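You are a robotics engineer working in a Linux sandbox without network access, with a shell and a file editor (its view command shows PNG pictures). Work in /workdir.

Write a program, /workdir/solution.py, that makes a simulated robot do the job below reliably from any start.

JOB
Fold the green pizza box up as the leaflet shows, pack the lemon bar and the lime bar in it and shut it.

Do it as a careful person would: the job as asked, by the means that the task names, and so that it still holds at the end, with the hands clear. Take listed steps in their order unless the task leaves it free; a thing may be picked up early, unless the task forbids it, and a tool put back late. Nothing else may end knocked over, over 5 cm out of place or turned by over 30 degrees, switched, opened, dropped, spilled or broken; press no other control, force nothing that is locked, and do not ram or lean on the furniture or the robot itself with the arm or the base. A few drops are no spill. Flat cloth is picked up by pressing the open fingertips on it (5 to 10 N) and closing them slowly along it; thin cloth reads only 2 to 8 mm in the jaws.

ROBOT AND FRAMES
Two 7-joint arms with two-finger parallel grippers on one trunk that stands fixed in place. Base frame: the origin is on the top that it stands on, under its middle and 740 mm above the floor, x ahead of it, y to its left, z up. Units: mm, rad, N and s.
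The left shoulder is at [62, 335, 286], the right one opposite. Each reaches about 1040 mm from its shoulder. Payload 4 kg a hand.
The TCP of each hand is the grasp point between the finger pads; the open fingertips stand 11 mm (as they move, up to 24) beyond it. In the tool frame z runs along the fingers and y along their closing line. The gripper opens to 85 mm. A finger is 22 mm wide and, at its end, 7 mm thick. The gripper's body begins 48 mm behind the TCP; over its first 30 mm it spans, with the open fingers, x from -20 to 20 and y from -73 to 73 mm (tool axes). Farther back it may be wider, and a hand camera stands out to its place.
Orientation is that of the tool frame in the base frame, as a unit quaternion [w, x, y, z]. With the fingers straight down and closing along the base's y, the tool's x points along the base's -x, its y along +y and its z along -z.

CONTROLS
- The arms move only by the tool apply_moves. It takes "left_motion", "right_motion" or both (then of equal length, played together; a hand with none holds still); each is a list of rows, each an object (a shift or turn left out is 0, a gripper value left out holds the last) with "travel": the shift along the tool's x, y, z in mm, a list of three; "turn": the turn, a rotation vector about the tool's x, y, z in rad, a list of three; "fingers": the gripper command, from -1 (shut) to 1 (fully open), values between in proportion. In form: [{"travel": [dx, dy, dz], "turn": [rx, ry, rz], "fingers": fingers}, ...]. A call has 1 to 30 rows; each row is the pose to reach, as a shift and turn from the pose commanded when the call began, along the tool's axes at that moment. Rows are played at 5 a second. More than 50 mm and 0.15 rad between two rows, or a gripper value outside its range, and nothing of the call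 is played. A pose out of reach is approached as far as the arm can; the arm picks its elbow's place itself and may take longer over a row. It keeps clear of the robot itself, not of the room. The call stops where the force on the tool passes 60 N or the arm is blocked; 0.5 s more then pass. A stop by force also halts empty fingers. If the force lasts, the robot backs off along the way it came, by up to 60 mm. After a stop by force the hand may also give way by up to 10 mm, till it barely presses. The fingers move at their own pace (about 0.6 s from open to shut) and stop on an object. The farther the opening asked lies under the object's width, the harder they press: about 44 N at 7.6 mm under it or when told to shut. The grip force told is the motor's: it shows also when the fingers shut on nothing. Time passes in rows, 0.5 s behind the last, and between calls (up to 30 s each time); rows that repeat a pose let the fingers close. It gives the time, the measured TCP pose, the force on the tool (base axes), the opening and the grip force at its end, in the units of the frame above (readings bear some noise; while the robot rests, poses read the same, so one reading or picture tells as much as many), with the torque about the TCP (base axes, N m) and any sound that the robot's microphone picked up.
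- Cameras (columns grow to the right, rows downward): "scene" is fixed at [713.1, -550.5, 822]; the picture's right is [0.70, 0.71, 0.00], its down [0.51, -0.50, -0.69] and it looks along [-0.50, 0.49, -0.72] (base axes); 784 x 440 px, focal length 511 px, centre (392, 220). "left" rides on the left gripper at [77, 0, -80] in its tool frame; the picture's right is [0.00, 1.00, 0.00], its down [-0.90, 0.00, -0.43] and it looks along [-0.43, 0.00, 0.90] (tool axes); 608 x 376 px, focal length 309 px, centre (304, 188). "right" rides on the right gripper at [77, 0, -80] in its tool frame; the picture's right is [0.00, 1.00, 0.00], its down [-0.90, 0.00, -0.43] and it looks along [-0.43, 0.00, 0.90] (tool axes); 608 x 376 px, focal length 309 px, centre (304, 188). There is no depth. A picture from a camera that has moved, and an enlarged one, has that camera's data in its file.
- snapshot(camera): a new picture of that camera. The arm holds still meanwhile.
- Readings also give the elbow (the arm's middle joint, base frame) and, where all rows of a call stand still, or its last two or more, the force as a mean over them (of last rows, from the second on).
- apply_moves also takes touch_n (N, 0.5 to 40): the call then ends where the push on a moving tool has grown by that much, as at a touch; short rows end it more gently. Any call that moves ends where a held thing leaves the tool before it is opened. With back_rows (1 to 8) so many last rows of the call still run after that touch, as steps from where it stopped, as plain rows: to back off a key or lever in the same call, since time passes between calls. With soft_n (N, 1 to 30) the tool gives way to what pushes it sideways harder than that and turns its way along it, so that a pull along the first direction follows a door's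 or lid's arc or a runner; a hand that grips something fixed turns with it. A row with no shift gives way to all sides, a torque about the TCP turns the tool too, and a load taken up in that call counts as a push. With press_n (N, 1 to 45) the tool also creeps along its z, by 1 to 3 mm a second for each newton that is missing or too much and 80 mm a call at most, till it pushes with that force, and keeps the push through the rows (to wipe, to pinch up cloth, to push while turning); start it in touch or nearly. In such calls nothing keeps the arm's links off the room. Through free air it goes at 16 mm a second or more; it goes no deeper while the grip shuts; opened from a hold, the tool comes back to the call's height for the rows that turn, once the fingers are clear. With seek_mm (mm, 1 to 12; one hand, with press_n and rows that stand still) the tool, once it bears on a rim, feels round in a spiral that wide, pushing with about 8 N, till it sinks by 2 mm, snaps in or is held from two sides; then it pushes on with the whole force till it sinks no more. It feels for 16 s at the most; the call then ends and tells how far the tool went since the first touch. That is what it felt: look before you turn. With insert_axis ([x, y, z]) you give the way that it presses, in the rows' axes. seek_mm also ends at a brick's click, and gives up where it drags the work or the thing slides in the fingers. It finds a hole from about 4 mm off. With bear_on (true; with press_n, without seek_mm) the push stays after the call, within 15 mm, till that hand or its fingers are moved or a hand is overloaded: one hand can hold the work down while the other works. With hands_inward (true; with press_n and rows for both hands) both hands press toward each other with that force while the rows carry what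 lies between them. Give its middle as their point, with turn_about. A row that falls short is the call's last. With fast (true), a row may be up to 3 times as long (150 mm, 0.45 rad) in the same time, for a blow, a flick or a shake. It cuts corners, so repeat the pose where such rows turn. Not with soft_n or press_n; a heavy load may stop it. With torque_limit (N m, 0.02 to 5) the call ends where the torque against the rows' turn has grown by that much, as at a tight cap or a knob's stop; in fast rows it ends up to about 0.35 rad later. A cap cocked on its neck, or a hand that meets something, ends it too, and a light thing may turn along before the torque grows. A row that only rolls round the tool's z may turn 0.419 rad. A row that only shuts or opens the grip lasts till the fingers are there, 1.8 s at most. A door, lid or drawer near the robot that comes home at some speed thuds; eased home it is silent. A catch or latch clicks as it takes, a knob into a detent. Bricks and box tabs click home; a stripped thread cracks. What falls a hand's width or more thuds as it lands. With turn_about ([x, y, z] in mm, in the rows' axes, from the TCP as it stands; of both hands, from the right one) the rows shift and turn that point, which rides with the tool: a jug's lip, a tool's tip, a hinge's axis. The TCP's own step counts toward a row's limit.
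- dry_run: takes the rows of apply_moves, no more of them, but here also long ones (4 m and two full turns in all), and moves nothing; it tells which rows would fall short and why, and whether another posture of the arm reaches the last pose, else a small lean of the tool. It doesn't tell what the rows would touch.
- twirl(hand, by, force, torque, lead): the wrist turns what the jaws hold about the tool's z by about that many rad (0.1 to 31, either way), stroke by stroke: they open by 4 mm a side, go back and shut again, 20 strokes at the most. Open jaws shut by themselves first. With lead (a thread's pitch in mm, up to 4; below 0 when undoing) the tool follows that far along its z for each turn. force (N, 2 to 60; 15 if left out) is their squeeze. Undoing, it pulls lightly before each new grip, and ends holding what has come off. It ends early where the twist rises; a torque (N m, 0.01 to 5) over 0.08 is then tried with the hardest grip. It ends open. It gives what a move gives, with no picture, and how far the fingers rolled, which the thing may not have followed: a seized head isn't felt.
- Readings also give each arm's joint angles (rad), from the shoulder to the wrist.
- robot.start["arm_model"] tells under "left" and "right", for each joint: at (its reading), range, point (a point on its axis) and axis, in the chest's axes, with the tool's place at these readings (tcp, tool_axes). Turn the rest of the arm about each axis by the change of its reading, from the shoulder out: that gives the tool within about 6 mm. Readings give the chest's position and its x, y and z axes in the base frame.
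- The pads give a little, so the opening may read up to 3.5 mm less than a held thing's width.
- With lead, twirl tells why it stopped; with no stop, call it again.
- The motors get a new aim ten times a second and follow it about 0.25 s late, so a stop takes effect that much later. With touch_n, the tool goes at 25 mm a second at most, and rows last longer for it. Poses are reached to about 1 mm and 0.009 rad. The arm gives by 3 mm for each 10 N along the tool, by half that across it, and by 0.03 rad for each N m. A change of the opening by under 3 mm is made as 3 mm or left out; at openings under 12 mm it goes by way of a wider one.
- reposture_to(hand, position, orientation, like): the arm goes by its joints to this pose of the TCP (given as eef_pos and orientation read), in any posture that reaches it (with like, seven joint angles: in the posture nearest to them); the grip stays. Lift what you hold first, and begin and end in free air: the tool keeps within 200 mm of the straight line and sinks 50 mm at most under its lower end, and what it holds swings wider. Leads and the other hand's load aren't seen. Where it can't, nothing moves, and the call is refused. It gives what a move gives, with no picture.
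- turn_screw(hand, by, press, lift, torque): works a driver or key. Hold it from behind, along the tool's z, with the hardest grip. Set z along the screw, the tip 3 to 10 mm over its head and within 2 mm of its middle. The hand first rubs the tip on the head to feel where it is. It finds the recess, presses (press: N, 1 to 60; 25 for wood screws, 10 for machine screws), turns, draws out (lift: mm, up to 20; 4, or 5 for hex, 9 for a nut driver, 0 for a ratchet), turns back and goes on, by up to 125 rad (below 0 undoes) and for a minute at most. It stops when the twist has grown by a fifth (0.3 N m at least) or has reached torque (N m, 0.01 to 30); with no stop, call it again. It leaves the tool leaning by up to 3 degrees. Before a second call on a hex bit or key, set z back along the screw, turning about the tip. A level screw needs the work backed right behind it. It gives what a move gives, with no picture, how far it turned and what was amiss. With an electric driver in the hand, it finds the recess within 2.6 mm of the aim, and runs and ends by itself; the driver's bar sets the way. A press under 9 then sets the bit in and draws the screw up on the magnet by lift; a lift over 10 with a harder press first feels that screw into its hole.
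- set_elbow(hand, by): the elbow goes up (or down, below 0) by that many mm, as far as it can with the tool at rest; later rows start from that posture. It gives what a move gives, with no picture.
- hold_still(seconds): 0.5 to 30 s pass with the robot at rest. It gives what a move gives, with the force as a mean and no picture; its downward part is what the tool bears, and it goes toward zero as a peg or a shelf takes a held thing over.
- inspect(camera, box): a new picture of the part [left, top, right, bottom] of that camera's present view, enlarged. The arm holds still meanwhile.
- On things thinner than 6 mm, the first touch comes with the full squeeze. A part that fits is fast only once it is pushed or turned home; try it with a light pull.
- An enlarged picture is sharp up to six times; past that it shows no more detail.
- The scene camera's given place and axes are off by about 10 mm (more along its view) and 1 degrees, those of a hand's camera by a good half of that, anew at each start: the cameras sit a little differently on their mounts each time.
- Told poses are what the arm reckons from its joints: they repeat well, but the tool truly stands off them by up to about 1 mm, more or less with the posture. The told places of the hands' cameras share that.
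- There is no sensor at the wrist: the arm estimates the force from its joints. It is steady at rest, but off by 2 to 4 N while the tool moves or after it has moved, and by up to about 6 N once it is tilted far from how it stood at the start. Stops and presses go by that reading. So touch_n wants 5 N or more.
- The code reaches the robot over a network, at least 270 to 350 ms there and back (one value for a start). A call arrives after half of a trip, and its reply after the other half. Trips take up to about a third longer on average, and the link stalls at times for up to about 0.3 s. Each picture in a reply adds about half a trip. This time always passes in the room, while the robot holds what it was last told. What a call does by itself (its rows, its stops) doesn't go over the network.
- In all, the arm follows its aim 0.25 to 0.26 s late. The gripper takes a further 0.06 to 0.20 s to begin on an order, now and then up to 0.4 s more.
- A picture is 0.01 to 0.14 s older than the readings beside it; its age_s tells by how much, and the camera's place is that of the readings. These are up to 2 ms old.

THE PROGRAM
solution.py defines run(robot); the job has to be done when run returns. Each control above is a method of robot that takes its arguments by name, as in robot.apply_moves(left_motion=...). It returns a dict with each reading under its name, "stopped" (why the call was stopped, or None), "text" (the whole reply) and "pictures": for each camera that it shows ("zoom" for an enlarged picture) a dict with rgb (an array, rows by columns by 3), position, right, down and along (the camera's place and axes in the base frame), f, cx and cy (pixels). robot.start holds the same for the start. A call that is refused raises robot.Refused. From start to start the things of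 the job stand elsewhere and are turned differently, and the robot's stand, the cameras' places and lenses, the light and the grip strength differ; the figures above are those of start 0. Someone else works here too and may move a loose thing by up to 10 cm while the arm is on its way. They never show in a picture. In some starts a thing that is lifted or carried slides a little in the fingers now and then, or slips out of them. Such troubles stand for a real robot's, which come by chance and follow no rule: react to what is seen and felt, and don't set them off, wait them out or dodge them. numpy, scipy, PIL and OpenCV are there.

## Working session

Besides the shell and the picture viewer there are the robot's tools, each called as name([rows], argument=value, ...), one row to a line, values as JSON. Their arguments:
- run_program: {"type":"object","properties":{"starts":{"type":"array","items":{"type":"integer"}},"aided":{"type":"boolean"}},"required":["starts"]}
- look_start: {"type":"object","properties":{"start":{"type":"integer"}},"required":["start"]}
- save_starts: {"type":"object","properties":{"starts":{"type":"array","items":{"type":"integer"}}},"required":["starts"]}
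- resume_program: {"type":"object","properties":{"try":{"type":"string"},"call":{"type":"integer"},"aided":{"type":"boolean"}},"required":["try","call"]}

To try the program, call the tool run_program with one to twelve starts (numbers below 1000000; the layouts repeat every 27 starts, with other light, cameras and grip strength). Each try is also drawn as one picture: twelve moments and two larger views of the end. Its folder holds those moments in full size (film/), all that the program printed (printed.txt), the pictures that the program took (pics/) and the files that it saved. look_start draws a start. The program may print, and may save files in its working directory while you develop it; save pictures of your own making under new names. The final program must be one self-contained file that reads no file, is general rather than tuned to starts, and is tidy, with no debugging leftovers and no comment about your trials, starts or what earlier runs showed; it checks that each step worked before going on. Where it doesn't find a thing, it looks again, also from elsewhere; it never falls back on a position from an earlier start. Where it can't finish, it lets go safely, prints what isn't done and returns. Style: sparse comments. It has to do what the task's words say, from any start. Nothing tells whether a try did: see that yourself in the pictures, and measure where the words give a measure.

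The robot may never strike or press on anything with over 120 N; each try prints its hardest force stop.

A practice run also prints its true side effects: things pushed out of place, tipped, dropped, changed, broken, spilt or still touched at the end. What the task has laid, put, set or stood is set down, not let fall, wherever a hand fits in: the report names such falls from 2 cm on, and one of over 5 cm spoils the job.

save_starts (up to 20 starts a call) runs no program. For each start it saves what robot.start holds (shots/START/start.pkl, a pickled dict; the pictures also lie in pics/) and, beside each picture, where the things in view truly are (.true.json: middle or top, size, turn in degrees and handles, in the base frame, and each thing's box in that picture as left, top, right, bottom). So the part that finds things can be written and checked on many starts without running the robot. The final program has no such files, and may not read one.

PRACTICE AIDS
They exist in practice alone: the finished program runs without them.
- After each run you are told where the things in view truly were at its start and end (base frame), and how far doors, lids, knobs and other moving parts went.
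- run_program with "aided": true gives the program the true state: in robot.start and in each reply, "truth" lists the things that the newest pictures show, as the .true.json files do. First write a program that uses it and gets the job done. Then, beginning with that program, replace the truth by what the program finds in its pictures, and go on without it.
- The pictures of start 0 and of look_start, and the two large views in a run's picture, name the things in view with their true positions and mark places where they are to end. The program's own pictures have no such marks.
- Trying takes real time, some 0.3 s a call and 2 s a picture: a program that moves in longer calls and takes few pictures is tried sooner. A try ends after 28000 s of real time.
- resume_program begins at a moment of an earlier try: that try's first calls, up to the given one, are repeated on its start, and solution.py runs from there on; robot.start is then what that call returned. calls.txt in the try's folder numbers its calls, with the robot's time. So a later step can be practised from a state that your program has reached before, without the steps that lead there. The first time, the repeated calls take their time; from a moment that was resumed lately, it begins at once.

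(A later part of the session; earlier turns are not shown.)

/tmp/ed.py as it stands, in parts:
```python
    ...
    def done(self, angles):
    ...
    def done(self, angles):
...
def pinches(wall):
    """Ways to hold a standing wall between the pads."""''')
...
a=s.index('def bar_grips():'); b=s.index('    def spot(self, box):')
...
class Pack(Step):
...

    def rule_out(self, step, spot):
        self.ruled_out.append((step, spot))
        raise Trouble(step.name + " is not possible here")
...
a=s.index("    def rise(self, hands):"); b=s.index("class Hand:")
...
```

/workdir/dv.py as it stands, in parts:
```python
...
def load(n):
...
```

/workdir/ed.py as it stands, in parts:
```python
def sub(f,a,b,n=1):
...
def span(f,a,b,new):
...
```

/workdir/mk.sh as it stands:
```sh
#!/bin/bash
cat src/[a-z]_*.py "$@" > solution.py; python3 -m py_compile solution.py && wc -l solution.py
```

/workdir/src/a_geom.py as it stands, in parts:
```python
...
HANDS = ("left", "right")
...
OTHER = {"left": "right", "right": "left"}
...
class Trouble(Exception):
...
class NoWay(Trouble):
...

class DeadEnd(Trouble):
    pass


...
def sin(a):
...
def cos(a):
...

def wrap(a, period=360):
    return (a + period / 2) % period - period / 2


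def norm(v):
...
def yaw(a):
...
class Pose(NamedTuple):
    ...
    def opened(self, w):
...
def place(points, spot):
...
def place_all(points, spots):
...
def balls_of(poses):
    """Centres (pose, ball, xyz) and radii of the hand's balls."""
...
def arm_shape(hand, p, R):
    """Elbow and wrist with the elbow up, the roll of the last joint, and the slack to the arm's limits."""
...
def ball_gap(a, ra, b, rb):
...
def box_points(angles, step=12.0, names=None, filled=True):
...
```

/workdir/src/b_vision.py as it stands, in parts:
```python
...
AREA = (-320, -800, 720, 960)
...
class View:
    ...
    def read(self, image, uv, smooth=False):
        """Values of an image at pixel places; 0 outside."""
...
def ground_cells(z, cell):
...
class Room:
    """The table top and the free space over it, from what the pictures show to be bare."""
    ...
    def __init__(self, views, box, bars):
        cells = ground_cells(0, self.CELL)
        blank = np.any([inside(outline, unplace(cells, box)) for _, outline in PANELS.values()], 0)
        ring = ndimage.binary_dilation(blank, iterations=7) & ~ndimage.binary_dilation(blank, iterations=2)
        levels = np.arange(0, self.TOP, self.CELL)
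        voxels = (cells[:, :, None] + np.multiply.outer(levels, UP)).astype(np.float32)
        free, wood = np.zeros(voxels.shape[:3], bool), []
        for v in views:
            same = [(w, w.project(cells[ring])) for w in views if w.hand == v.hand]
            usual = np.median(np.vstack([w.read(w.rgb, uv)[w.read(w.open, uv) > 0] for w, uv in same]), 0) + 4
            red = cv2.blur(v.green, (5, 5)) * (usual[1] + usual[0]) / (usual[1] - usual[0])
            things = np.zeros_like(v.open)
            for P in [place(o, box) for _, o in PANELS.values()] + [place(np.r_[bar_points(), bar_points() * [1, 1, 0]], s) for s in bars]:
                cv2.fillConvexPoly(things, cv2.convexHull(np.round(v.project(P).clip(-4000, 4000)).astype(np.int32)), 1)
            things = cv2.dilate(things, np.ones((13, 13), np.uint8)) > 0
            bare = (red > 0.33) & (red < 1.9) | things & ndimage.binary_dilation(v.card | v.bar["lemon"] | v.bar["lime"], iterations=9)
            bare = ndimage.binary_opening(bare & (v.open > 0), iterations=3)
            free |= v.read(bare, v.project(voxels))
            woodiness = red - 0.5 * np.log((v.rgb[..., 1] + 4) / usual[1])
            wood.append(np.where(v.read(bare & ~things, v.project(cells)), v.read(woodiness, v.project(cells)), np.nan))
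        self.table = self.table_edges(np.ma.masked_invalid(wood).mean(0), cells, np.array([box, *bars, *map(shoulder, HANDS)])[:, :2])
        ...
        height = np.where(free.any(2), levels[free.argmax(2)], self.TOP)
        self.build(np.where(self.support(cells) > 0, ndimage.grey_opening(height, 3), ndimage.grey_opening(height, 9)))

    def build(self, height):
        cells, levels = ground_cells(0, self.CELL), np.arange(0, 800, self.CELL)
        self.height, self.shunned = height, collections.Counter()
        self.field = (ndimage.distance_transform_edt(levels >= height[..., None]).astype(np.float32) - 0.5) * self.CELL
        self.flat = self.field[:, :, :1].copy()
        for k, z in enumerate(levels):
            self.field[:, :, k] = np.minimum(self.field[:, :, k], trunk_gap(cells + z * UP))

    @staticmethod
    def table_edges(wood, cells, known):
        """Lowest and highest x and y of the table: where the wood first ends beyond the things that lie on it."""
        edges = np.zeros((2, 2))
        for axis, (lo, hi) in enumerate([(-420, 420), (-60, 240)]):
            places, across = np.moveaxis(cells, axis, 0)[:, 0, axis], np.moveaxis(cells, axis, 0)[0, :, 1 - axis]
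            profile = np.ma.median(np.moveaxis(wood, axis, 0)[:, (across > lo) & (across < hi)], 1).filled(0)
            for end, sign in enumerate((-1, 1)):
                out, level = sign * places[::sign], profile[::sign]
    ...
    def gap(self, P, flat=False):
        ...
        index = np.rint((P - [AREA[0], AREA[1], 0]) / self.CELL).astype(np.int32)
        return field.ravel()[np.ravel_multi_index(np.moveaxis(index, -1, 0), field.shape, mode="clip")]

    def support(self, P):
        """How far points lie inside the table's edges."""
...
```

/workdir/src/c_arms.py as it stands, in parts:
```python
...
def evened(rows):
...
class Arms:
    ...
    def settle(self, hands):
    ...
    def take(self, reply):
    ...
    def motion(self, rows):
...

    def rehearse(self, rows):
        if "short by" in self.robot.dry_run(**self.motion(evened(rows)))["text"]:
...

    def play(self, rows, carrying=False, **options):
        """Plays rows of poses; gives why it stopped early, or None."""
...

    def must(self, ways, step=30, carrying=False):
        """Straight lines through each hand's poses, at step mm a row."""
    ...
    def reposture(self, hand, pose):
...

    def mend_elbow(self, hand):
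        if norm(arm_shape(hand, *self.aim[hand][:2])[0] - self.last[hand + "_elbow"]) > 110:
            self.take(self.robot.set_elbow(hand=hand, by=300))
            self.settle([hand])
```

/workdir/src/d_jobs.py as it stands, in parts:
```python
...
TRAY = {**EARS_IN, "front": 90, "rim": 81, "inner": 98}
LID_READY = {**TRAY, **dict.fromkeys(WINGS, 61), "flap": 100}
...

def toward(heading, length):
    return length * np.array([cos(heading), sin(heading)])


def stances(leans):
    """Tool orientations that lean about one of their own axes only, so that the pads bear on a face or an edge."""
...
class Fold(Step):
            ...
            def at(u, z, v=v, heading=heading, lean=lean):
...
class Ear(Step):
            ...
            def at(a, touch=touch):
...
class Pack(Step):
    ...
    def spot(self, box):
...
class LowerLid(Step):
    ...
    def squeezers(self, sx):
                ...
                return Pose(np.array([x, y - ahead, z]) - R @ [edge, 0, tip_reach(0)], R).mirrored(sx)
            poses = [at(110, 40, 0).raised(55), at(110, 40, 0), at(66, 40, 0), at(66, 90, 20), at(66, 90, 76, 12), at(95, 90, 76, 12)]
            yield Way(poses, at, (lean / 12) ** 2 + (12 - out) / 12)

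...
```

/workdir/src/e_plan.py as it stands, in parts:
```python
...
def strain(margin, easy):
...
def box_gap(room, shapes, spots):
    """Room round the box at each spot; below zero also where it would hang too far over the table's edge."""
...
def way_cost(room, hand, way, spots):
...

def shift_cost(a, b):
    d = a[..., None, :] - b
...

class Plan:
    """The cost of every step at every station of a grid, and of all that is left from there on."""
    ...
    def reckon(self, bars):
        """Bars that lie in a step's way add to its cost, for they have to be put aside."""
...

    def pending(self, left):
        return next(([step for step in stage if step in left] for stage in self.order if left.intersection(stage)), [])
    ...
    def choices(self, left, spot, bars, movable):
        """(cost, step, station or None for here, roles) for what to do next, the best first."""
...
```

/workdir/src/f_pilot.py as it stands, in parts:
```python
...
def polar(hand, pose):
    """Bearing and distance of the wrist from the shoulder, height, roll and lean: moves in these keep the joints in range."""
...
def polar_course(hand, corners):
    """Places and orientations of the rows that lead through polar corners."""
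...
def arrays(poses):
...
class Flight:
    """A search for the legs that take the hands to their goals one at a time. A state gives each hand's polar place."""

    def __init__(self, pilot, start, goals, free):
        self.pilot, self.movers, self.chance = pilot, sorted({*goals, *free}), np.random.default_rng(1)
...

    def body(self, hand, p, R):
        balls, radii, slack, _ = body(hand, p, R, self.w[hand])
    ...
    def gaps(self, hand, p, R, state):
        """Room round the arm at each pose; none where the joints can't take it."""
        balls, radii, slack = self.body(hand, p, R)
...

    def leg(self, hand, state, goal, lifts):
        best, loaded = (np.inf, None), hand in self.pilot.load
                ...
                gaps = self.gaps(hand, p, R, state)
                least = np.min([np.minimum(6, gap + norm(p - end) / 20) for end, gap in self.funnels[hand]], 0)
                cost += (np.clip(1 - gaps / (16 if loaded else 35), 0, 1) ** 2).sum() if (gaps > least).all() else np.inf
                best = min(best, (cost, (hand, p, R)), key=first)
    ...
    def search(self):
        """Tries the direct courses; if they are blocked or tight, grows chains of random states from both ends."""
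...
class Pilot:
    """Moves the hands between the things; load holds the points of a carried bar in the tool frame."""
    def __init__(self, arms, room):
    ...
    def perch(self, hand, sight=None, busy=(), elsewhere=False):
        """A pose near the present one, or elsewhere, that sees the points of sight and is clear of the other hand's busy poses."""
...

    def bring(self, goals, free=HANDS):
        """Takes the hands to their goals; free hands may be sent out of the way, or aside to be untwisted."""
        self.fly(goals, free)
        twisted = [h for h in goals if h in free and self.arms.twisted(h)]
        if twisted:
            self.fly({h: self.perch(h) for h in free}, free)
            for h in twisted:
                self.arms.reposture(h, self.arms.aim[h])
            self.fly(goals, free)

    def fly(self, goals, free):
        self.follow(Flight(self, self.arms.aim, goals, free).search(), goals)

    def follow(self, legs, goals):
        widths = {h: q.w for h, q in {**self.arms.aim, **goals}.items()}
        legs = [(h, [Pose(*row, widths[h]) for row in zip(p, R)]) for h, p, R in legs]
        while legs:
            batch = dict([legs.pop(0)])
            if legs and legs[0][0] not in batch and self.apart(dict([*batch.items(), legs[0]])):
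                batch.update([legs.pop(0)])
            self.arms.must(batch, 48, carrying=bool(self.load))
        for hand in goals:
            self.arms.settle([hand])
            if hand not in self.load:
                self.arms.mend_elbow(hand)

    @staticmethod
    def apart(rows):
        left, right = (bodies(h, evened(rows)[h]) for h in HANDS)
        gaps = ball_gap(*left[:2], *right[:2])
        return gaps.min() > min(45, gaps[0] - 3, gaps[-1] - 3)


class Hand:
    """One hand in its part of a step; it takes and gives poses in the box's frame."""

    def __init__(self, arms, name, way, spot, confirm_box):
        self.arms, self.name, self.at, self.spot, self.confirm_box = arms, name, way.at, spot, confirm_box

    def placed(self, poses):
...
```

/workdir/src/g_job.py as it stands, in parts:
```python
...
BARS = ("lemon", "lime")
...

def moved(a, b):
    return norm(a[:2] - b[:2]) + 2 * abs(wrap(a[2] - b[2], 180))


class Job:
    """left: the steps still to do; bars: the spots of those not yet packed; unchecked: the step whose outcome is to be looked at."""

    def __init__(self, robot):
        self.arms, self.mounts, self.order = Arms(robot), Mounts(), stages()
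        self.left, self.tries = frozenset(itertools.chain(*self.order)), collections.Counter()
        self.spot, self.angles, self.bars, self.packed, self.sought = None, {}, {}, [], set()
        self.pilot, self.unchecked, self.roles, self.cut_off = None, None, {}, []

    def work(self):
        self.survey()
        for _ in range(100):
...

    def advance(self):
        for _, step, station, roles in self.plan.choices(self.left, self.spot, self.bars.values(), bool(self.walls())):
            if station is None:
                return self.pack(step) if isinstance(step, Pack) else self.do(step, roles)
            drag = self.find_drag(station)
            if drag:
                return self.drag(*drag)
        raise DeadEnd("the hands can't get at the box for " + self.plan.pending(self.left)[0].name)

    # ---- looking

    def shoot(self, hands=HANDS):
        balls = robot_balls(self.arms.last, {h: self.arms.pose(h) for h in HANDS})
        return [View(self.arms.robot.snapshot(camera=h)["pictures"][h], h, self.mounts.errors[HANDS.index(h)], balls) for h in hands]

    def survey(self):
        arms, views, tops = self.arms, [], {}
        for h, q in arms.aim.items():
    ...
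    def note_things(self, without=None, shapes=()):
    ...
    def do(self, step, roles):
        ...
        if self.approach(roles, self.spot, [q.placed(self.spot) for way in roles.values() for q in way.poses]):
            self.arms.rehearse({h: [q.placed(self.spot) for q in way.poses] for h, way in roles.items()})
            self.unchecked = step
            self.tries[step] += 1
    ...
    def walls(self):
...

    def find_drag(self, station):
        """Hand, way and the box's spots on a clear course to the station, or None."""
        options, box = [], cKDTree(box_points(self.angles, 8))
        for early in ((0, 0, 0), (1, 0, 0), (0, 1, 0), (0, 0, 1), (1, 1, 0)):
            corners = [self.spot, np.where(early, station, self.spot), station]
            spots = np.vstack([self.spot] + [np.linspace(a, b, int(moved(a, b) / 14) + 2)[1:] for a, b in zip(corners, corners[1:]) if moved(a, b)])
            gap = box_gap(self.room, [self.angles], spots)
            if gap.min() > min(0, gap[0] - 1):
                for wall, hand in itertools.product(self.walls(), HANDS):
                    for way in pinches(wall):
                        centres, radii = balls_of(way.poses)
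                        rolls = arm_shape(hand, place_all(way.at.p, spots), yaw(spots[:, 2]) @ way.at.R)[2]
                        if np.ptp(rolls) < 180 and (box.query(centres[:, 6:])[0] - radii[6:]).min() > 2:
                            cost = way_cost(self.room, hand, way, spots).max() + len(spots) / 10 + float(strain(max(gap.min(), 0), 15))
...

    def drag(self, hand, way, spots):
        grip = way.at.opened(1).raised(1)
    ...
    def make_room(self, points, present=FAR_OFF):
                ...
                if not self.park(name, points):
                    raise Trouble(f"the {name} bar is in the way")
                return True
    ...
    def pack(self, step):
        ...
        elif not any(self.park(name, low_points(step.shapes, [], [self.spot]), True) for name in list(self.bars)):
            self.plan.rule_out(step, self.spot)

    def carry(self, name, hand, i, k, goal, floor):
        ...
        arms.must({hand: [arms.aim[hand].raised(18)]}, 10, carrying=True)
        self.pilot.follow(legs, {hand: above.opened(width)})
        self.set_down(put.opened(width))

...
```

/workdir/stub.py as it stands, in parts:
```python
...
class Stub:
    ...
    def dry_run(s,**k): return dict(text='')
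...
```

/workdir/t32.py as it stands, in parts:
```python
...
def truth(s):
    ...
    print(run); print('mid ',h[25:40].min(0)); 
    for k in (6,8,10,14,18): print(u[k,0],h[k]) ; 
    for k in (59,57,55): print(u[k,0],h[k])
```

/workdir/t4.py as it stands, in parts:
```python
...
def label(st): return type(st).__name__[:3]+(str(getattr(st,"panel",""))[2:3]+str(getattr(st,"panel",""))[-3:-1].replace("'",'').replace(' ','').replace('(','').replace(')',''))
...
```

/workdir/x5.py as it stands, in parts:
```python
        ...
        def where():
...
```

```bash
cd /workdir && cat > t33.py <<'E'
import numpy as np,sys; np.set_printoptions(linewidth=200); sys.argv=['']; exec(open('/workdir/t32.py').read().split("if __name__")[0])
def fill(height,n):
    ends = ndimage.minimum_filter1d(height, n, axis=1) == 0
    return np.where(ends & (ndimage.maximum_filter1d(height, 3, axis=1) > 0), ndimage.maximum_filter1d(height, n, axis=1), height)
def fill2(height,n):
    ends = ndimage.minimum_filter1d(height, n, axis=1) == 0
    return np.where(ends & (height > 0), ndimage.maximum_filter1d(height, n, axis=1), height)
for f in sorted(glob.glob('runs/08[6-9]*/room.pkl')+glob.glob('runs/09*/room.pkl')+glob.glob('runs/085*/room.pkl')):
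    run=f.split('/')[1]; D=pickle.load(open(f,'rb')); s=int(run.split('start')[1]); t=truth(s).get('leaflet')
    if not t: continue
    u,k=np.mgrid[-210:211:10,0:1.01:.05]; P=place(np.stack([u,-96+134*k,265*k],-1),(*t['centre'][:2],t['yaw'])); o=[]
    for H in (D['height'],fill2(D['height'],15),fill2(D['height'],21),fill(D['height'],15),fill(D['height'],21)):
        F=(ndimage.distance_transform_edt(np.arange(0,400,8)>=H[...,None])-.5)*8
        i=np.rint((P-[AREA[0],AREA[1],0])/8).astype(int); g=F.ravel()[np.ravel_multi_index(np.moveaxis(i,-1,0),F.shape,mode='clip')]
        o.append(f'{g[:4].max():3.0f}/{g[12:30].max():3.0f}/{g[-4:].max():3.0f}')
    print(run,s%27,' | '.join(o))
E
python3 t33.py
```

```text
085_start59 5  64/  4/ 21 |  12/  4/  7 |  12/  4/  7 |  12/  4/  4 |  12/  4/  4
085_start69 15  76/ 12/ 65 |  30/ 12/ 14 |  14/ 12/  4 |  30/ 12/ 14 |  14/ 12/ -4
085_start70 16  20/  4/ 29 |   7/  4/  7 |   7/  4/  4 |   4/  4/  7 |   4/  4/  4
085_start71 17  62/  4/107 |  14/  4/ 65 |   7/  4/ 43 |  14/  4/ 65 |   4/  4/ 43
085_start73 19  98/ 12/ 45 |  57/ 12/ 10 |  41/ 12/  7 |  57/ 12/  7 |  41/ 12/  7
086_start2 2  54/ 36/106 |  14/ 36/ 81 |  14/ 36/ 80 |   7/ 36/ 81 |   7/ 36/ 80
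086_start23 23  29/ 36/108 |   7/ 36/ 93 |   7/ 36/ 71 |   4/ 36/ 93 |   4/ 36/ 71
086_start59 5  64/  4/ 21 |  12/  4/  7 |   4/  4/  7 |  12/  4/  4 |   4/  4/  4
086_start70 16  14/  4/ 25 |   7/  4/  7 |   7/  4/  4 |   4/  4/  7 |   4/  4/  4
086_start71 17  62/  4/107 |  14/  4/ 65 |   7/  4/ 43 |  14/  4/ 65 |   4/  4/ 43
086_start73 19  94/ 12/ 45 |  57/ 12/ 10 |  41/ 12/  7 |  57/ 12/  7 |  41/ 12/  7
087_start73 19  94/ 12/ 45 |  57/ 12/ 10 |  41/ 12/  7 |  57/ 12/  7 |  41/ 12/  7
089_start50 23  21/  4/ 12 |   7/  4/  7 |   7/  4/  7 |   4/  4/  4 |   4/  4/  4
089_start59 5  21/ 20/ 80 |  12/ 20/ 30 |  12/ 20/ 21 |  12/ 20/ 30 |  12/ 20/ 20
089_start69 15   7/ 12/ 29 |   7/ 12/  4 |   7/ 12/  4 |   4/ 12/ -4 |   4/ 12/ -4
089_start70 16  19/ 37/ 94 |  10/ 37/ 50 |  10/ 37/ 40 |   7/ 37/ 50 |   7/ 37/ 40
089_start71 17  12/  4/ 43 |   7/  4/ 14 |   7/  4/  7 |   4/  4/ 12 |   4/  4/  4
089_start83 2  14/  4/ 20 |   4/  4/  4 |   4/  4/  4 |   4/  4/ -4 |   4/  4/ -4
091_start100 19   7/  4/ 64 |   4/  4/ 14 |   4/  4/  7 |   4/  4/ 14 |   4/  4/  4
091_start110 2  14/  4/ 20 |   4/  4/  7 |   4/  4/  7 |   4/  4/  4 |   4/  4/  4
091_start113 5   7/ 20/ 78 |   7/ 20/ 30 |   7/ 20/ 21 |   4/ 20/ 30 |   4/ 20/ 20
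091_start123 15   7/  4/ 25 |   7/  4/  4 |   7/  4/  4 |   4/  4/ -4 |   4/  4/ -4
091_start140 5   7/ 20/ 78 |   4/ 20/ 30 |   4/ 20/ 21 |   4/ 20/ 30 |   4/ 20/ 20
```

```bash
cd /workdir && cat st.sh sm.py; ls *.py | tr '\n' ' '; cat stub.py 2>/dev/null | cut -c1-220
```

```text
#!/bin/bash
# st.sh list1 list2 : stub on two cores
python3 stub.py $1 > o1.txt 2>&1 & python3 stub.py $2 > o2.txt 2>&1; wait; cat o1.txt o2.txt | grep -v '^The box\|^Not done' | cut -c1-${3:-520}
import sys,re
for f in ('o1.txt','o2.txt'):
  for l in open(f):
    l=l.strip()
    if l.startswith('Stopped'): print(l[:100])
    elif l[:1].isdigit(): print(l.split()[0], 'drags',l.count('drag'),'carry',l.count('carry'),' '.join(re.findall(r'!![^<|]{0,40}',l)[:2]), l.split('|')[-1])
cn.py dbg.py dbg2.py dbg3.py dj.py dl.py dv.py e1.py e10.py e11.py e12.py e13.py e14.py e15.py e16.py e17.py e18.py e19.py e2.py e20.py e21.py e22.py e23.py e24.py e25.py e26.py e27.py e28.py e29.py e3.py e30.py e31.py e32.py e33.py e34.py e35.py e36.py e37.py e38.py e39.py e4.py e40.py e41.py e42.py e43.py e44.py e45.py e5.py e6.py e7.py e8.py e9.py ed.py exp.py exp2.py lib0.py mem.py mkexp.py mont.py mv.py pr.py pv.py pv2.py rb.py rect.py roll.py rs.py sm.py solution.py stats.py stub.py sv.py t1.py t10.py t11.py t12.py t13.py t14.py t15.py t16.py t17.py t18.py t19.py t2.py t20.py t21.py t22.py t23.py t3.py t30.py t31.py t32.py t33.py t4.py t5.py t6.py t7.py t8.py t9.py t_aid.py t_res.py t_survey.py tv.py x1.py x2.py x3.py x4.py x5.py x6.py x7.py x_base.py # kinematic dry run of the executor on the surveyed rooms
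exec(open('t4.py').read().split("if __name__")[0])
import traceback
class Stub:
    class Refused(Exception): pass
    def __init__(s):
        s.q={h:lens_at(np.multiply((250,430,480),[1,SIDE[h],1]),90*SIDE[h]) for h in HANDS}; s.t=0; s.calls=0; s.start=s.reply(); s.minslack=99
    def reply(s):
        r=dict(text='heard: click, click',stopped=None,time=s.t)
        for h,q in s.q.items():
            x,y,z,w=Rotation.from_matrix(q.R).as_quat()
            r.update({h+'_eef_pos':q.p+[0,0,4]*np.array(q.p[2]<23.5),h+'_orientation':[w,x,y,z],h+'_gripper_width':q.w,h+'_gripper_force':3*(30<q.w<47),h+'_contact_force':[0,0,0],h+'_joint angles':joints_for(h,q),h+'_elb
        return r
    def apply_moves(s,**k):
        for h in HANDS:
            rows=k.get(h+'_motion')
            if rows:
                assert len(rows)<=30; p,R,_=s.q[h]; a=s.q[h]
                for r in rows:
                    b=Pose(p+R@r['travel'],R@turn(np.degrees(r['turn'])),round((r['fingers']+1)*42.5,3))
                    assert norm(b.p-a.p)<=50 and norm(turn_of(a.R.T@b.R))<8.55,(norm(b.p-a.p),norm(turn_of(a.R.T@b.R))); a=b
                    s.minslack=min(s.minslack,arm_shape(h,b.p,b.R)[3])
                s.q[h]=b; n=len(rows)
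        s.t+=n/5+.9; s.calls+=1; return s.reply()
    def dry_run(s,**k): return dict(text='')
    def hold_still(s,seconds): s.t+=seconds+.4; return s.reply()
def survey(self):
    self.room,self.spot,B=room_of(N); self.bars=dict(zip(BARS,B))
    self.plan=Plan(self.room,self.spot,self.order); self.plan.reckon(self.bars.values()); self.pilot=Pilot(self.arms,self.room); self.note_things()
    self.arms.force=lambda h:np.zeros(3)
def look(self,step=Step()):
    self.arms.robot.t+=1
    if type(step) is not Step:
        if step.seen_from_afar: self.stand_back(place(box_points({**self.angles,**step.result},50),self.spot),False)
        self.angles={**self.angles,**step.result}; out.append(f'{label(step)}')
    self.sought.clear(); self.plan.reckon(self.bars.values())
    self.note_things()
Job.survey,Job.look=survey,look
Job.confirm_box=lambda s:None
Job.shoot=lambda s,h=HANDS:[]
def find_bar(views,name,box,near=None): return near
def wrapm(name,f):
    g=getattr(Job,name)
    def h(self,*a): out.append(f(self,*a)); return g(self,*a)
    setattr(Job,name,h)
wrapm('drag',lambda s,h,w,sp:f'drag{h[0]}{np.round(sp[-1]).astype(int).tolist()}')
wrapm('carry',lambda s,n,h,i,k,g,f:f'carry:{n},{h[0]}{np.round(s.bars[n]).astype(int).tolist()}>{np.round(g()).astype(int).tolist()}')
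wrapm('recover',lambda s,t:f'!!{t}')
_s=Flight.search
def search(self):
    t=time.time(); r=_s(self)
    if len(r)>2 or time.time()-t>2: out.append(f'<{len(r)}legs {time.time()-t:.0f}s>')
    return r
Flight.search=search
for N in map(int,sys.argv[1:]):
    out=[]; t=time.time(); R=Stub()
    try: run(R)
    except Exception: print(traceback.format_exc(limit=-3)[-400:])
    print(N,' '.join(out),f'| robot {R.t:.0f}s calls {R.calls} slack {R.minslack:.0f} cpu {time.time()-t:.0f}',flush=True)
```

```bash
cd /workdir && python3 t31.py | tail -1; grep -h "set_e" runs/091*/log.txt runs/089*/log.txt | cut -c1-200 | head -12; grep -c "set_e" runs/091*/log.txt; grep -B12 -A6 -m1 "arm was blocked" runs/091_start123/log.txt | cut -c1-250; grep -B8 -A12 -m1 "held thing left" runs/091_start140/log.txt | cut -c1-200
```

```text
[  5.  31.  57.  81. 121. 236. 390.]
  #23 96s set_e |l F(-1 1 -1) |r F(0 -1 -1) left hand out of reach, approached as far as the arm can: row 1
  #96 236s set_e |l F(-2 2 -1) |r F(1 -2 -1) left hand out of reach, approached as far as the arm can: row 1
  #368 789s set_e |l F(-1 -1 0) |r F(0 -1 -2) right hand out of reach, approached as far as the arm can: row 1
  #22 89s set_e |l F(0 2 -2) |r F(0 -2 1) left hand out of reach, approached as far as the arm can: row 1
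  #185 436s set_e |l F(-1 0 1) |r F(1 -2 -1) right hand out of reach, approached as far as the arm can: row 1
  #250 557s set_e |l F(0 2 1) |r F(1 -2 -1) right hand out of reach, approached as far as the arm can: row 1
  #307 663s set_e |l F(0 -1 0) |r F(0 -1 0) right hand out of reach, approached as far as the arm can: row 1
  #21 80s set_e |l F(-1 0 0) |r F(0 3 0) left hand out of reach, approached as far as the arm can: row 1
  #53 145s set_e |l F(0 1 2) |r F(0 1 -2) right hand out of reach, approached as far as the arm can: row 1
  #74 191s set_e |l F(0 1 1) |r F(0 2 -2) left hand out of reach, approached as far as the arm can: row 1
  #357 772s set_e |l F(1 0 0) |r F(0 2 -1) left hand out of reach, approached as far as the arm can: row 1
  #25 91s set_e |l F(-1 0 1) |r F(-1 0 0) left hand out of reach, approached as far as the arm can: row 1
runs/091_start100/log.txt:3
runs/091_start108/log.txt:4
runs/091_start110/log.txt:4
runs/091_start113/log.txt:3
runs/091_start115/log.txt:4
runs/091_start123/log.txt:3
runs/091_start140/log.txt:5
  #312 659s apply |l F(0 0 0) |r*19 p(400 -486 332) w0/27 F(2 2 2) 
  #313 661s apply |l*5 p(151 -188 143) w30/0 F(0 2 1) |r F(2 2 3) 
  ~ (167 -112 -12) sh0.71 d1.8 
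  SEE  err([-1.2 -0.6  0.5]) 
  #316 665s apply |l*5 p(152 -188 44) w30/0 F(1 1 1) |r F(2 2 3) 
  #317 667s apply |l*3 p(152 -188 43) w10/38 F(1 1 2) |r F(2 2 3)  T: inner=101
  #318 668s apply |l*5 p(179 -230 44) w10/38 F(0 2 0) |r F(2 2 3)  T: box(196 -154 -12) lime(208 -111 -12)(0, 13.0)
  #319 670s apply |l*3 p(179 -231 44) w30/0 F(0 1 0) |r F(2 2 3) 
  #320 672s apply |l*3 p(179 -230 145) w30/0 F(0 2 0) |r F(2 2 3) 
  ~ (195 -155 -12) sh0.65 d1.8 
  SEE  err([-0.7 -0.9  0. ]) 
CARRY lemon left 1/0 (20 -173 -87)->(191 -173 -12)
  #323 676s apply |l*18 p(138 -223 254) w66/0 F(0 2 0) |r F(2 2 2) stopped in row 7 (left hand): the arm was blocked (arm near the other arm); the commanded pose is now the measured one
TROUBLE stopped in row 7 (left hand): the arm was blocked (arm near the other arm); the commanded pose is now the measured one @must<follow<fly<bring<approach
  ~ (195 -154 -12) sh0.66 d1.9 
  SEE  err([-1.3 -0.5  0.1]) 
CARRY lemon left 0/0 (18 -172 -88)->(191 -173 -12)
  #326 681s apply |l*13 p(386 -13 144) w66/0 F(1 2 0) |r F(2 2 2) 
  #327 684s apply |l*14 p(19 -172 144) w66/0 F(0 2 1) |r*14 p(424 -258 330) w0/27 F(2 2 3) 
  #63 197s apply |l*3 p(17 -181 62) w66/0 F(-1 -1 1) |r F(-1 0 -2) 
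  #65 200s apply |l*6 p(17 -181 26) w66/0 F(-1 -1 0) |r F(-1 0 -2) 
  #66 201s apply |l*3 p(17 -181 27) w52/0 F(-1 -1 0) |r F(-1 0 -2) 
  #67 203s apply |l*3 p(17 -181 28) w44/3 F(-1 -1 3) |r F(-1 0 -2) 
  #68 205s hold_ |l F(-1 -1 3) |r F(-1 0 -2) 
  #69 206s hold_ |l F(0 -1 3) |r F(-1 0 -2) 
  #70 207s hold_ |l F(0 -1 3) |r F(-1 0 -2) 
  #71 209s apply |l*2 p(17 -181 45) w44/2 F(-1 -2 -1) |r F(-1 0 -2) 
  #72 211s apply |l*5 p(-40 -179 45) w44/2 F(1 -1 0) |r F(-1 0 -2) stopped in row 5 (left hand): the held thing left the tool; the commanded pose is now the measured one T: lemon(-39 -180 -60)(1, 21.0
TROUBLE stopped in row 5 (left hand): the held thing left the tool; the commanded pose is now the measured one @must<follow<carry<h<park
  #73 212s hold_ |l F(1 -1 -1) |r F(-1 0 -2) 
  #74 214s hold_ |l F(1 -1 -1) |r F(-1 0 -1) 
  #75 215s hold_ |l F(1 -1 0) |r F(-1 0 -2) 
  #76 217s apply |l*5 p(17 -181 45) w44/2 F(0 0 -1) |r F(-1 0 -2)  T: lemon(17 -181 85)(1, 21.0)
  #77 218s apply |l*1 p(17 -182 42) w44/2 F(1 0 0) |r F(-1 0 -2) 
  #78 220s apply |l*4 p(17 -182 31) w44/2 F(0 0 -1) |r F(-1 0 -2) stopped in row 4 (left hand): the force on the tool changed by as much as was asked; the commanded pose now lies on the row's line, as
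  #79 222s apply |l*3 p(17 -182 32) w54/0 F(0 0 0) |r F(-1 0 -2) 
  #80 224s apply |l*4 p(16 -181 145) w54/0 F(-1 0 -1) |r F(-1 0 -2) 
  ~ (52 182 1) sh0.25 d25.5 
STANDBACK False {'lemon'}
  #83 231s apply |l*26 p(101 -34 330) w0/28 F(0 0 0) |r*26 p(310 -60 329) w0/26 F(1 0 -1) 
```

```bash
cd /workdir && cat ed.py && head -20 t4.py | cut -c1-200 && python3 - <<'E'
from ed import *
sub('b',"""        self.build(np.where(self.support(cells) > 0, ndimage.grey_opening(height, 3), ndimage.grey_opening(height, 9)))

    def build(self, height):
        cells, levels = ground_cells(0, self.CELL), np.arange(0, 800, self.CELL)
        self.height, self.shunned = height, collections.Counter()
""","""        self.build(np.where(self.support(cells) > 0, ndimage.grey_opening(height, 3), ndimage.grey_opening(height, 9)))

    def filled_out(self, height, cells):
        \"\"\"The cameras see under the ends of a leaning sheet, so each thing is given its usual cross-section all along.\"\"\"
        labels, count = ndimage.label((height > 0) & (height < self.TOP))
        for thing in (labels == k + 1 for k in range(count)):
            h, strips = height[thing], np.rint(cells[thing][:, :2] @ toward(np.arange(0, 180, 2), 1 / self.CELL)).astype(int)
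            strip = min((strips - strips.min(0)).T, key=lambda s: abs(h - (np.bincount(s, h) / np.bincount(s).clip(1))[s]).sum())
            for s in np.unique(strip):
                h[strip == s] = h[strip == s].clip(np.percentile(h[strip == s], 70, method="nearest"))
            height[thing] = h
        return height

    def build(self, height):
        cells, levels = ground_cells(0, self.CELL), np.arange(0, 800, self.CELL)
        self.height, self.shunned, self.leeway = height.copy(), collections.Counter(), 0
        height = self.filled_out(height.copy(), cells)
""")
sub('b',"""field.shape, mode="clip")]""","""field.shape, mode="clip")] + self.leeway""")
sub('d','''def toward(heading, length):
    return length * np.array([cos(heading), sin(heading)])


''','')
sub('a','''def wrap(a, period=360):''','''def toward(heading, length):
    return length * np.array([cos(heading), sin(heading)])


def wrap(a, period=360):''')
E
cat > t33.py <<'E'
import numpy as np,sys; np.set_printoptions(linewidth=200); sys.argv=['']; exec(open('/workdir/t32.py').read().split("if __name__")[0])
cells=ground_cells(0,8); R=Room.__new__(Room)
for f in sorted(glob.glob('runs/08[9]*/room.pkl')+glob.glob('runs/09*/room.pkl')+glob.glob('runs/086*/room.pkl')):
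    run=f.split('/')[1]; D=pickle.load(open(f,'rb')); s=int(run.split('start')[1]); t=truth(s).get('leaflet')
    if not t: continue
    u,k=np.mgrid[-210:211:10,0:1.01:.05]; P=place(np.stack([u,-96+134*k,265*k],-1),(*t['centre'][:2],t['yaw'])); o=[]
    for H in (D['height'],R.filled_out(D['height'].copy(),cells)):
        F=(ndimage.distance_transform_edt(np.arange(0,400,8)>=H[...,None])-.5)*8
        G=lambda P:F.ravel()[np.ravel_multi_index(np.moveaxis(np.rint((P-[AREA[0],AREA[1],0])/8).astype(int),-1,0),F.shape,mode='clip')]
        g=G(P); front=G(P+place([0,-56,28],(0,0,t['yaw'])))[15:,:16]
        o.append(f'{g[:4].max():3.0f}/{g[12:30].max():3.0f}/{g[-4:].max():3.0f} front {np.percentile(front,[5,50]).round()}')
    print(run,s%27,' | '.join(o))
E
python3 t33.py
```

```text
def sub(f,a,b,n=1):
    f='src/'+{'a':'a_geom','b':'b_vision','c':'c_arms','d':'d_jobs','e':'e_plan','f':'f_pilot','g':'g_job'}[f]+'.py' if len(f)==1 else f
    s=open(f).read(); assert s.count(a)>=1,(f,a); assert n==0 or s.count(a)==1,('many',f,a); open(f,'w').write(s.replace(a,b))
def span(f,a,b,new):
    f='src/'+{'a':'a_geom','b':'b_vision','c':'c_arms','d':'d_jobs','e':'e_plan','f':'f_pilot','g':'g_job'}[f]+'.py' if len(f)==1 else f
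    s=open(f).read(); i=s.index(a); j=s.index(b,i); open(f,'w').write(s[:i]+new+s[j:])
exec(open('dv.py').read())
W=pickle.load(open('rooms.pkl','rb'))
def room_of(n):
    s,B,H,tb=W[n]; R=Room.__new__(Room); R.build(H); R.table=tb; s=s.copy(); s[2]=s[2]%360 if abs(wrap(s[2]))>90 else wrap(s[2]); return R,s,list(B.values())
def label(st): return type(st).__name__[:3]+(str(getattr(st,"panel",""))[2:3]+str(getattr(st,"panel",""))[-3:-1].replace("'",'').replace(' ','').replace('(','').replace(')',''))
if __name__=='__main__':
  t=time.time(); order=stages(); print([(label(s),[len(p) for p in s.parts],len(pairings(s)) if len(s.parts)>1 else 0) for g in order for s in g],time.time()-t)
  for n in map(int,sys.argv[1:]):
    R,s,B=room_of(n); t=time.time(); P=Plan(R,s,order); t1=time.time()-t; P.reckon(B)
    left=frozenset(P.own); o=f'{n} N{len(P.stations)} {t1:.0f}s {np.round(s)} '; first=True
    bad=[label(k) for k,v in P.own.items() if v.min()==np.inf]
    while left:
        C=P.choices(left,s,B,not first); first=False
        if not C: o+=' STUCK '+label(P.pending(left)[0]); left-={P.pending(left)[0]}; continue
        c,st,stn,roles=C[0]
        if stn is not None: s=stn; o+=f'\n    ->{s.astype(int).tolist()}'
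        o+=f" {label(st)}:{list(roles)[0][0]}{cast(R,st,s[None])[0][0]:.1f}"; left-={st}
    print(o,bad,f'{time.time()-t:.0f}s')
086_start2 2  54/ 36/106 front [ 7. 43.] |  54/ 30/ 93 front [-4. 26.]
086_start23 23  29/ 36/108 front [36. 50.] |  12/ 19/ 21 front [36. 47.]
086_start59 5  64/  4/ 21 front [19. 38.] |   4/  4/  7 front [14. 29.]
086_start70 16  14/  4/ 25 front [19. 38.] |   7/  4/  4 front [12. 32.]
086_start71 17  62/  4/107 front [ 7. 44.] |  62/  4/107 front [-4. 28.]
086_start73 19  94/ 12/ 45 front [-4. 46.] |  94/ 12/ 45 front [-4. 28.]
089_start50 23  21/  4/ 12 front [28. 45.] |  12/  4/  7 front [28. 45.]
089_start59 5  21/ 20/ 80 front [45. 54.] |  19/ 16/ 16 front [39. 50.]
089_start69 15   7/ 12/ 29 front [33. 47.] |   7/ 12/  7 front [32. 43.]
089_start70 16  19/ 37/ 94 front [53. 59.] |  14/ 29/ 32 front [43. 54.]
089_start71 17  12/  4/ 43 front [39. 50.] |   7/  4/ 14 front [37. 47.]
089_start83 2  14/  4/ 20 front [39. 50.] |   4/  4/  4 front [36. 47.]
091_start100 19   7/  4/ 64 front [47. 50.] |   4/  4/  7 front [43. 50.]
091_start110 2  14/  4/ 20 front [36. 50.] |   4/  4/  4 front [32. 47.]
091_start113 5   7/ 20/ 78 front [54. 61.] |   7/ 14/ 16 front [54. 59.]
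091_start123 15   7/  4/ 25 front [29. 45.] |   7/  4/ 12 front [29. 39.]
091_start140 5   7/ 20/ 78 front [53. 60.] |   4/ 14/ 16 front [50. 57.]
```

```bash
cd /workdir && python3 - <<'E'
import numpy as np,sys; np.set_printoptions(linewidth=200); sys.argv=['','089_start70']; exec(open('/workdir/t32.py').read().replace("(6,8,10,14,18)","(8,14,20,26,32,38,44,50)"))
print((np.arange(-130,131,8)+96).clip(0,134)*265//134)
E
```

```text
089_start70
mid  [  0   0   0   0   0  16  40  48  64  80  88 104 120 128 144 160 168 184 200 208 224 192 192 192 192 192 160  88   8   0   0   0   0]
-196 [  0   0   0   0   0  24  40  56  64  80  80  80  80  96 144 176 184 200 216 232 320 320 320 152 152 152  64  40  24   8   0   0   0]
-148 [  0   0   0   0   0   0  40  56  64  80  88 104 120 128 144 152 168 168 168 280 320 320 320 192 192 192 192 192 192 176   0   0   0]
-100 [  0   0   0   0   0  32  48  64  72  88 104 112 128 144 152 168 184 192 208 224 232 248 208 208 208 208 208 200 176   0   0   0   0]
-52 [  0   0   0   0   0  24  40  56  72  80  96 112 128 136 152 160 176 192 208 216 232 240 208 208 208 208 208 200 184   0   0   0   0]
-4 [  0   0   0   0   0  24  40  48  64  80  88 104 120 128 144 160 176 184 200 216 224 240 200 200 200 200 200 200  72   0   0   0   0]
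44 [  0   0   0   0  16  32  48  64  80  88 104 120 128 144 152 168 184 192 208 224 232 192 192 192 192 192 160  88  16   0   0   0   0]
92 [  0   0   0   0   0  32  48  56  72  88  96 112 128 136 152 168 176 192 208 216 232 192 192 192 192 192 160  40  16   0   0   0   0]
140 [  0   0   0   0   0  24  32  48  72  80  96 112 120 136 152 160 176 176 176 176 176 160 160 160 128  96  72  48  24   0   0   0   0]
212 [ 0  0  0  0  0  0  0 16  8 16 16 16  8  8  8  8  0  0  0  0  0  0  0  0  0  0 16 16  0  0  0  0  0]
196 [ 0  0  0  0  0 32 32 48 48 48 48 48 48 48 48 40 40 40 40 40 40 40 40 40 40 40 48 24  0  0  0  0  0]
180 [ 0  0  0  0  0 32 48 64 80 88 88 88 88 88 88 88 80 80 80 80 80 80 72 72 72 72 48 24  0  0  0  0  0]
[  0   0   0   0   0  11  27  43  59  75  90 106 122 138 154 170 185 201 217 233 249 265 265 265 265 265 265 265 265 265 265 265 265]
```

```bash
cd /workdir && python3 - <<'E'
from ed import *
sub('b','''"""The cameras see under the ends of a leaning sheet, so each thing is given its usual cross-section all along."""''',
 '''"""The cameras see under the ends and the top of a leaning sheet: each thing gets its usual cross-section all along, a bit taller."""''')
sub('b',"height[thing] = h\n","height[thing] = h + 0.3 * (h - 130).clip(0)\n")
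# arms
span('c','    def rehearse(self, rows):','    def play(','''    def reaches(self, rows):
        rows = {h: r[::-(len(r) // 30 + 1)][::-1] for h, r in evened(rows).items()}
        return "short by" not in self.robot.dry_run(**self.motion(rows))["text"]

''')
span('c','    def mend_elbow(self, hand):','            self.take(self.robot.set_elbow','''    def mend_elbow(self, hand, slack):
        if norm(arm_shape(hand, *self.aim[hand][:2])[0] - self.last[hand + "_elbow"]) > slack:
''')
sub('g','''            self.arms.rehearse({h: [q.placed(self.spot) for q in way.poses] for h, way in roles.items()})
''','''            if not self.arms.reaches({h: [q.placed(self.spot) for q in way.poses] for h, way in roles.items()}):
                raise Trouble("a pose would be out of reach")
''')
# flight
span('f','    def __init__(self, pilot, start, goals, free):','    def body(self','''    def __init__(self, pilot, start, goals, free, berth=0):
        self.pilot, self.movers, self.berth, self.chance = pilot, sorted({*goals, *free}), berth, np.random.default_rng(1)
        ends = start, {**start, **goals}
        self.w = {h: max(end[h].w for end in ends) for h in HANDS}
        self.start, self.end = ({h: tuple(polar(h, end[h])) for h in HANDS} for end in ends)
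        self.funnels = {h: [(end[h].p, np.maximum([[-30], [-150]], self.gaps(h, *arrays([end[h]])[:2], state) - 3))
                            for end, state in zip(ends, (self.start, self.end))] for h in HANDS}

''')
span('f','        """Room round the arm at each pose;','    def leg(','''        """Room between the arm and the things, and between the arms, at each pose; none where the joints can't take it."""
        balls, radii, slack = self.body(hand, p, R)
        other, sizes, _ = self.body(OTHER[hand], *polar_course(OTHER[hand], np.array([state[OTHER[hand]]])))
        apart = ball_gap(balls, radii + (8 + self.berth / 2) * (radii > 43), other, sizes + (8 + self.berth / 2) * (sizes > 43)) - 6
        gap = np.minimum(self.pilot.room.gap(balls), self.pilot.things.query(balls, distance_upper_bound=110)[0]) - radii
        return np.array([np.where(slack > -4, gap.min(1), -99), apart])

''')
sub('f','''gap + norm(p - end) / 20) for''','''gap + norm(p - end) / [[20], [8]]) for''')
sub('f','''np.clip(1 - gaps / (16''','''np.clip(1 - gaps.min(0) / (16''')
span('f','    def bring(self, goals, free=HANDS):','    @staticmethod\n    def apart','''    def bring(self, goals, free=HANDS):
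        """Takes the hands to their goals; free hands may be sent out of the way, or aside to be untwisted."""
        self.fly(goals, free)
        twisted = [h for h in goals if h in free and self.arms.twisted(h)]
        if twisted:
            self.fly({h: self.perch(h) for h in free}, free)
            for h in twisted:
                self.arms.reposture(h, self.arms.aim[h])
            self.fly(goals, free)

    def fly(self, goals, free):
        """The elbows stray on the way; where the robot finds the arms too close, they are given a wider berth."""
        for berth in (0, 25, 50, 75):
            if self.follow(Flight(self, self.arms.aim, goals, free, berth).search(), goals):
                return
        raise NoWay("the arms are in each other's way")

    def follow(self, legs, goals):
        widths = {h: q.w for h, q in {**self.arms.aim, **goals}.items()}
        legs = [(h, [Pose(*row, widths[h]) for row in zip(p, R)]) for h, p, R in legs]
        while legs:
            batch = dict([legs.pop(0)])
            if legs and legs[0][0] not in batch and self.apart(dict([*batch.items(), legs[0]])):
                batch.update([legs.pop(0)])
            if not self.arms.reaches(batch):
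                self.mend_elbows(15)
                if not self.arms.reaches(batch):
                    return False
            self.arms.must(batch, 48, carrying=bool(self.load))
            self.mend_elbows(80)
        self.arms.settle(goals)
        return True

    def mend_elbows(self, slack):
        for hand in HANDS:
            if hand not in self.load:
                self.arms.mend_elbow(hand, slack)

''')
sub('g','''        self.pilot.follow(legs, {hand: above.opened(width)})
''','''        if not self.pilot.follow(legs, {hand: above.opened(width)}):
            self.pilot.fly({hand: above.opened(width)}, HANDS)
''')
sub('d','''at(66, 40, 0), at(66, 90, 20), at(66, 90, 76, 12), at(95, 90, 76, 12)]''','''at(66, 40, 0), at(66, 70, 0), at(66, 90, 20), at(66, 90, 48, 12)]
            poses += [at(66, 90, 76, 12), at(95, 90, 76, 12)]''')
E
sed -i 's/radii > 43/radii > 50/; s/sizes > 43/sizes > 50/' src/f_pilot.py; grep -n "radii > 50" src/f_pilot.py; cat dv.py | head -12 | cut -c1-160
cat > t34.py <<'E'
exec(open('stub.py').read().split('for N in map')[0])
def job_at(run,spot,angles,bars,done):
    D=pickle.load(open(f'runs/{run}/room.pkl','rb')); R=Room.__new__(Room); R.build(D['height']); R.table=D['table']
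    J=Job(Stub()); J.room,J.spot,J.bars,J.angles=R,np.array(spot,float),dict(zip(BARS,np.array(bars,float))),angles
    J.plan=Plan(R,J.spot,J.order); J.plan.reckon(J.bars.values()); J.pilot=Pilot(J.arms,R); J.note_things()
    J.left=frozenset(s for st in J.order for s in st if not done(s)); J.arms.force=lambda h:np.zeros(3); return J
if __name__=='__main__':
    out=[]
    J=job_at('091_start113',(150,-26,11),{**TRAY,('wing',-1):58},[(-40,-180,120),(-60,-318,120)],lambda s:not(isinstance(s,(RaiseBack,Pack,LowerLid,PressLid)) or getattr(s,'panel',0) in ('flap',('wing',1))))
    for lee in (0,5,10):
        J.room.leeway=lee
        C=J.plan.choices(J.left,J.spot,J.bars.values(),True); print(lee,len(C),box_gap(J.room,[J.angles],J.spot[None]),[(round(c[0],1),None if c[2] is None else c[2].astype(int).tolist()) for c in C[:6]])
        print([i for i,c in enumerate(C) if c[2] is None or J.find_drag(c[2])][:10])
E
./mk.sh; python3 t34.py
```

```text
66:        apart = ball_gap(balls, radii + (8 + self.berth / 2) * (radii > 50), other, sizes + (8 + self.berth / 2) * (sizes > 50)) - 6
import pickle,json,glob,time,sys
exec(''.join(open(f).read() for f in sorted(glob.glob('src/[a-z]_*.py'))))
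np.set_printoptions(precision=2,suppress=True,linewidth=200)
def rpose(last,h):
    w,x,y,z=last[h+'_orientation']; return Pose(np.array(last[h+'_eef_pos'],float),Rotation.from_quat([x,y,z,w]).as_matrix(),min(85,last[h+'_gripper_width']))
def load(n):
    S=pickle.load(open(sorted(glob.glob(f'runs/06[12]_start{n}/survey.pkl'))[-1],'rb')); M=Mounts()
    V=[View(s['pic'],s['hand'],np.zeros(6),robot_balls(s['last'],{h:rpose(s['last'],h) for h in HANDS})) for s in S]
    T={}
    for s in S:
        for t in s['truth'] or []: T[t['name']]=t
    return V,M,T
2061 solution.py
0 60 [9.] [(np.float64(13.8), [255, -286, 12]), (np.float64(14.0), [255, -308, 12]), (np.float64(14.2), [240, -286, 12]), (np.float64(14.2), [255, -330, 12]), (np.float64(14.3), [270, -330, 12]), (np.float64(14.4), [225, -330, 0])]
[]
5 61 [14.] [(np.float64(13.8), [255, -286, 12]), (np.float64(14.0), [255, -308, 12]), (np.float64(14.2), [240, -286, 12]), (np.float64(14.2), [255, -330, 12]), (np.float64(14.3), [270, -330, 12]), (np.float64(14.4), [225, -330, 0])]
[12, 16, 21, 24, 26, 32, 34, 51, 59]
10 61 [19.] [(np.float64(13.8), [255, -286, 12]), (np.float64(14.0), [255, -308, 12]), (np.float64(14.2), [240, -286, 12]), (np.float64(14.2), [255, -330, 12]), (np.float64(14.3), [270, -330, 12]), (np.float64(14.4), [225, -330, 0])]
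[0, 1, 2, 3, 4, 5, 6, 7, 8, 9]
```

```bash
cd /workdir && python3 - <<'E'
from ed import *
sub('a','''class DeadEnd(Trouble):''','''class NoRoom(Trouble):
    pass


class DeadEnd(Trouble):''')
span('g','    def advance(self):','    # ---- looking','''    def advance(self):
        """Does the best next thing; margins are cut only where nothing else is left."""
        for leeway in (0, 5, 10, 15):
            self.room.leeway = leeway
            for _, step, station, roles in self.plan.choices(self.left, self.spot, self.bars.values(), bool(self.walls())):
                try:
                    if station is None:
                        return self.pack(step) if isinstance(step, Pack) else self.do(step, roles)
                    drag = self.find_drag(station)
                    if drag:
                        return self.drag(*drag)
                except NoRoom:
                    self.plan.ruled_out.append((step, self.spot if station is None else station))
                    raise
        raise DeadEnd("the hands can't get at the box for " + self.plan.pending(self.left)[0].name)

''')
sub('g','raise Trouble(f"the {name} bar is in the way")','raise NoRoom(f"the {name} bar is in the way")')
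sub('g','            self.plan.rule_out(step, self.spot)\n','            raise NoRoom("no hand can take a bar to the box")\n')
span('e','    def rule_out(self','    def pending(','')
span('g','    def find_drag(self, station):','    def drag(self','''    def find_drag(self, station):
        """Hand, way and the box's spots on a clear course to the station, or None."""
        options, box = [], cKDTree(box_points(self.angles, 8))
        for (cost, spots), wall, hand in itertools.product(drag_courses(self.room, self.angles, self.spot, station), self.walls(), HANDS):
            for way in pinches(wall):
                centres, radii = balls_of(way.poses)
                rolls = arm_shape(hand, place_all(way.at.p, spots), yaw(spots[:, 2]) @ way.at.R)[2]
                if np.ptp(rolls) < 180 and (box.query(centres[:, 6:])[0] - radii[6:]).min() > 2:
                    options.append((cost + way_cost(self.room, hand, way, spots).max(), hand, way, spots))
        cost, *drag = min(options, key=first, default=[np.inf])
        return drag if cost < np.inf else None

''')
span('g','def moved(a, b):','class Job:','')
sub('e','''def shift_cost(a, b):''','''def moved(a, b):
    return norm(a[..., :2] - b[..., :2]) + 2 * abs(wrap(a[..., 2] - b[..., 2], 180))


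def drag_courses(room, angles, start, end):
    """(cost, spots) of the best few clear courses for the box, straight or by way of a third spot."""
    chance, n = np.random.default_rng(1), int(moved(start, end) / 24) + 2
    vias = np.r_[[(start + end) / 2], start + chance.random((80, 3)) * (end - start) + chance.normal(0, [20, 20, 8], (80, 3))]
    courses = np.r_[np.linspace(start, vias, n), np.linspace(vias, end, n)[1:]].swapaxes(0, 1)
    gaps = box_gap(room, [angles], courses.reshape(-1, 3)).reshape(len(vias), -1)
    costs = (moved(start, vias) + moved(vias, end)) / 140 + 2 * strain(gaps.clip(0), 15).mean(1)
    return sorted([(cost, spots) for cost, spots, gap in zip(costs, courses, gaps) if gap.min() > min(0, gap[0] - 1)], key=first)[:4]


def shift_cost(a, b):''')
E
cat >> t34.py <<'E'
    J.room.leeway=0; J.work=None
    def go(J):
        J.survey=lambda:None; del out[:]
        try: Job.work(J)
        except Trouble as t: print('STOP',t)
        print(' '.join(out))
    go(J)
    J=job_at('091_start115',(166,88,204),LID_READY,[(-59,221,90),(70,198,27)],lambda s:not(isinstance(s,(RaiseBack,Pack,LowerLid,PressLid)))); go(J)
E
./mk.sh; time python3 t34.py | cut -c1-900
```

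```text
2072 solution.py
0 60 [9.] [(np.float64(13.8), [255, -286, 12]), (np.float64(14.0), [255, -308, 12]), (np.float64(14.2), [240, -286, 12]), (np.float64(14.2), [255, -330, 12]), (np.float64(14.3), [270, -330, 12]), (np.float64(14.4), [225, -330, 0])]
[]
5 61 [14.] [(np.float64(13.8), [255, -286, 12]), (np.float64(14.0), [255, -308, 12]), (np.float64(14.2), [240, -286, 12]), (np.float64(14.2), [255, -330, 12]), (np.float64(14.3), [270, -330, 12]), (np.float64(14.4), [225, -330, 0])]
[1, 2, 3, 4, 5, 8, 9, 12, 15, 18]
10 61 [19.] [(np.float64(13.8), [255, -286, 12]), (np.float64(14.0), [255, -308, 12]), (np.float64(14.2), [240, -286, 12]), (np.float64(14.2), [255, -330, 12]), (np.float64(14.3), [270, -330, 12]), (np.float64(14.4), [225, -330, 0])]
[0, 1, 2, 3, 4, 5, 6, 7, 8, 9]
dragl[255, -308, 12] <3legs 1s> <3legs 0s> Folw1 Folala Rai carry:lemon,l[-40, -180, 120]>[246, -265, 12] <7legs 2s> dragr[180, -44, 12] carry:lime,l[-60, -318, 120]>[184, -63, 12] <8legs 1s> <3legs 1s> <4legs 0s> Low <3legs 0s> <4legs 0s> Pre
!!the lime bar is in the way !!the lime bar is in the way dragr[165, 22, 204] !!the lime bar is in the way dragr[165, 132, 192] !!the lime bar is in the way dragl[165, -22, 240] <4legs 2s> Rai carry:lemon,r[-59, 221, 90]>[203, -44, 420] <7legs 1s> <4legs 0s> carry:lime,r[70, 198, 27]>[149, -12, 420] <4legs 0s> Low Pre
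real	1m29.561s
user	1m29.347s
sys	0m0.283s
```

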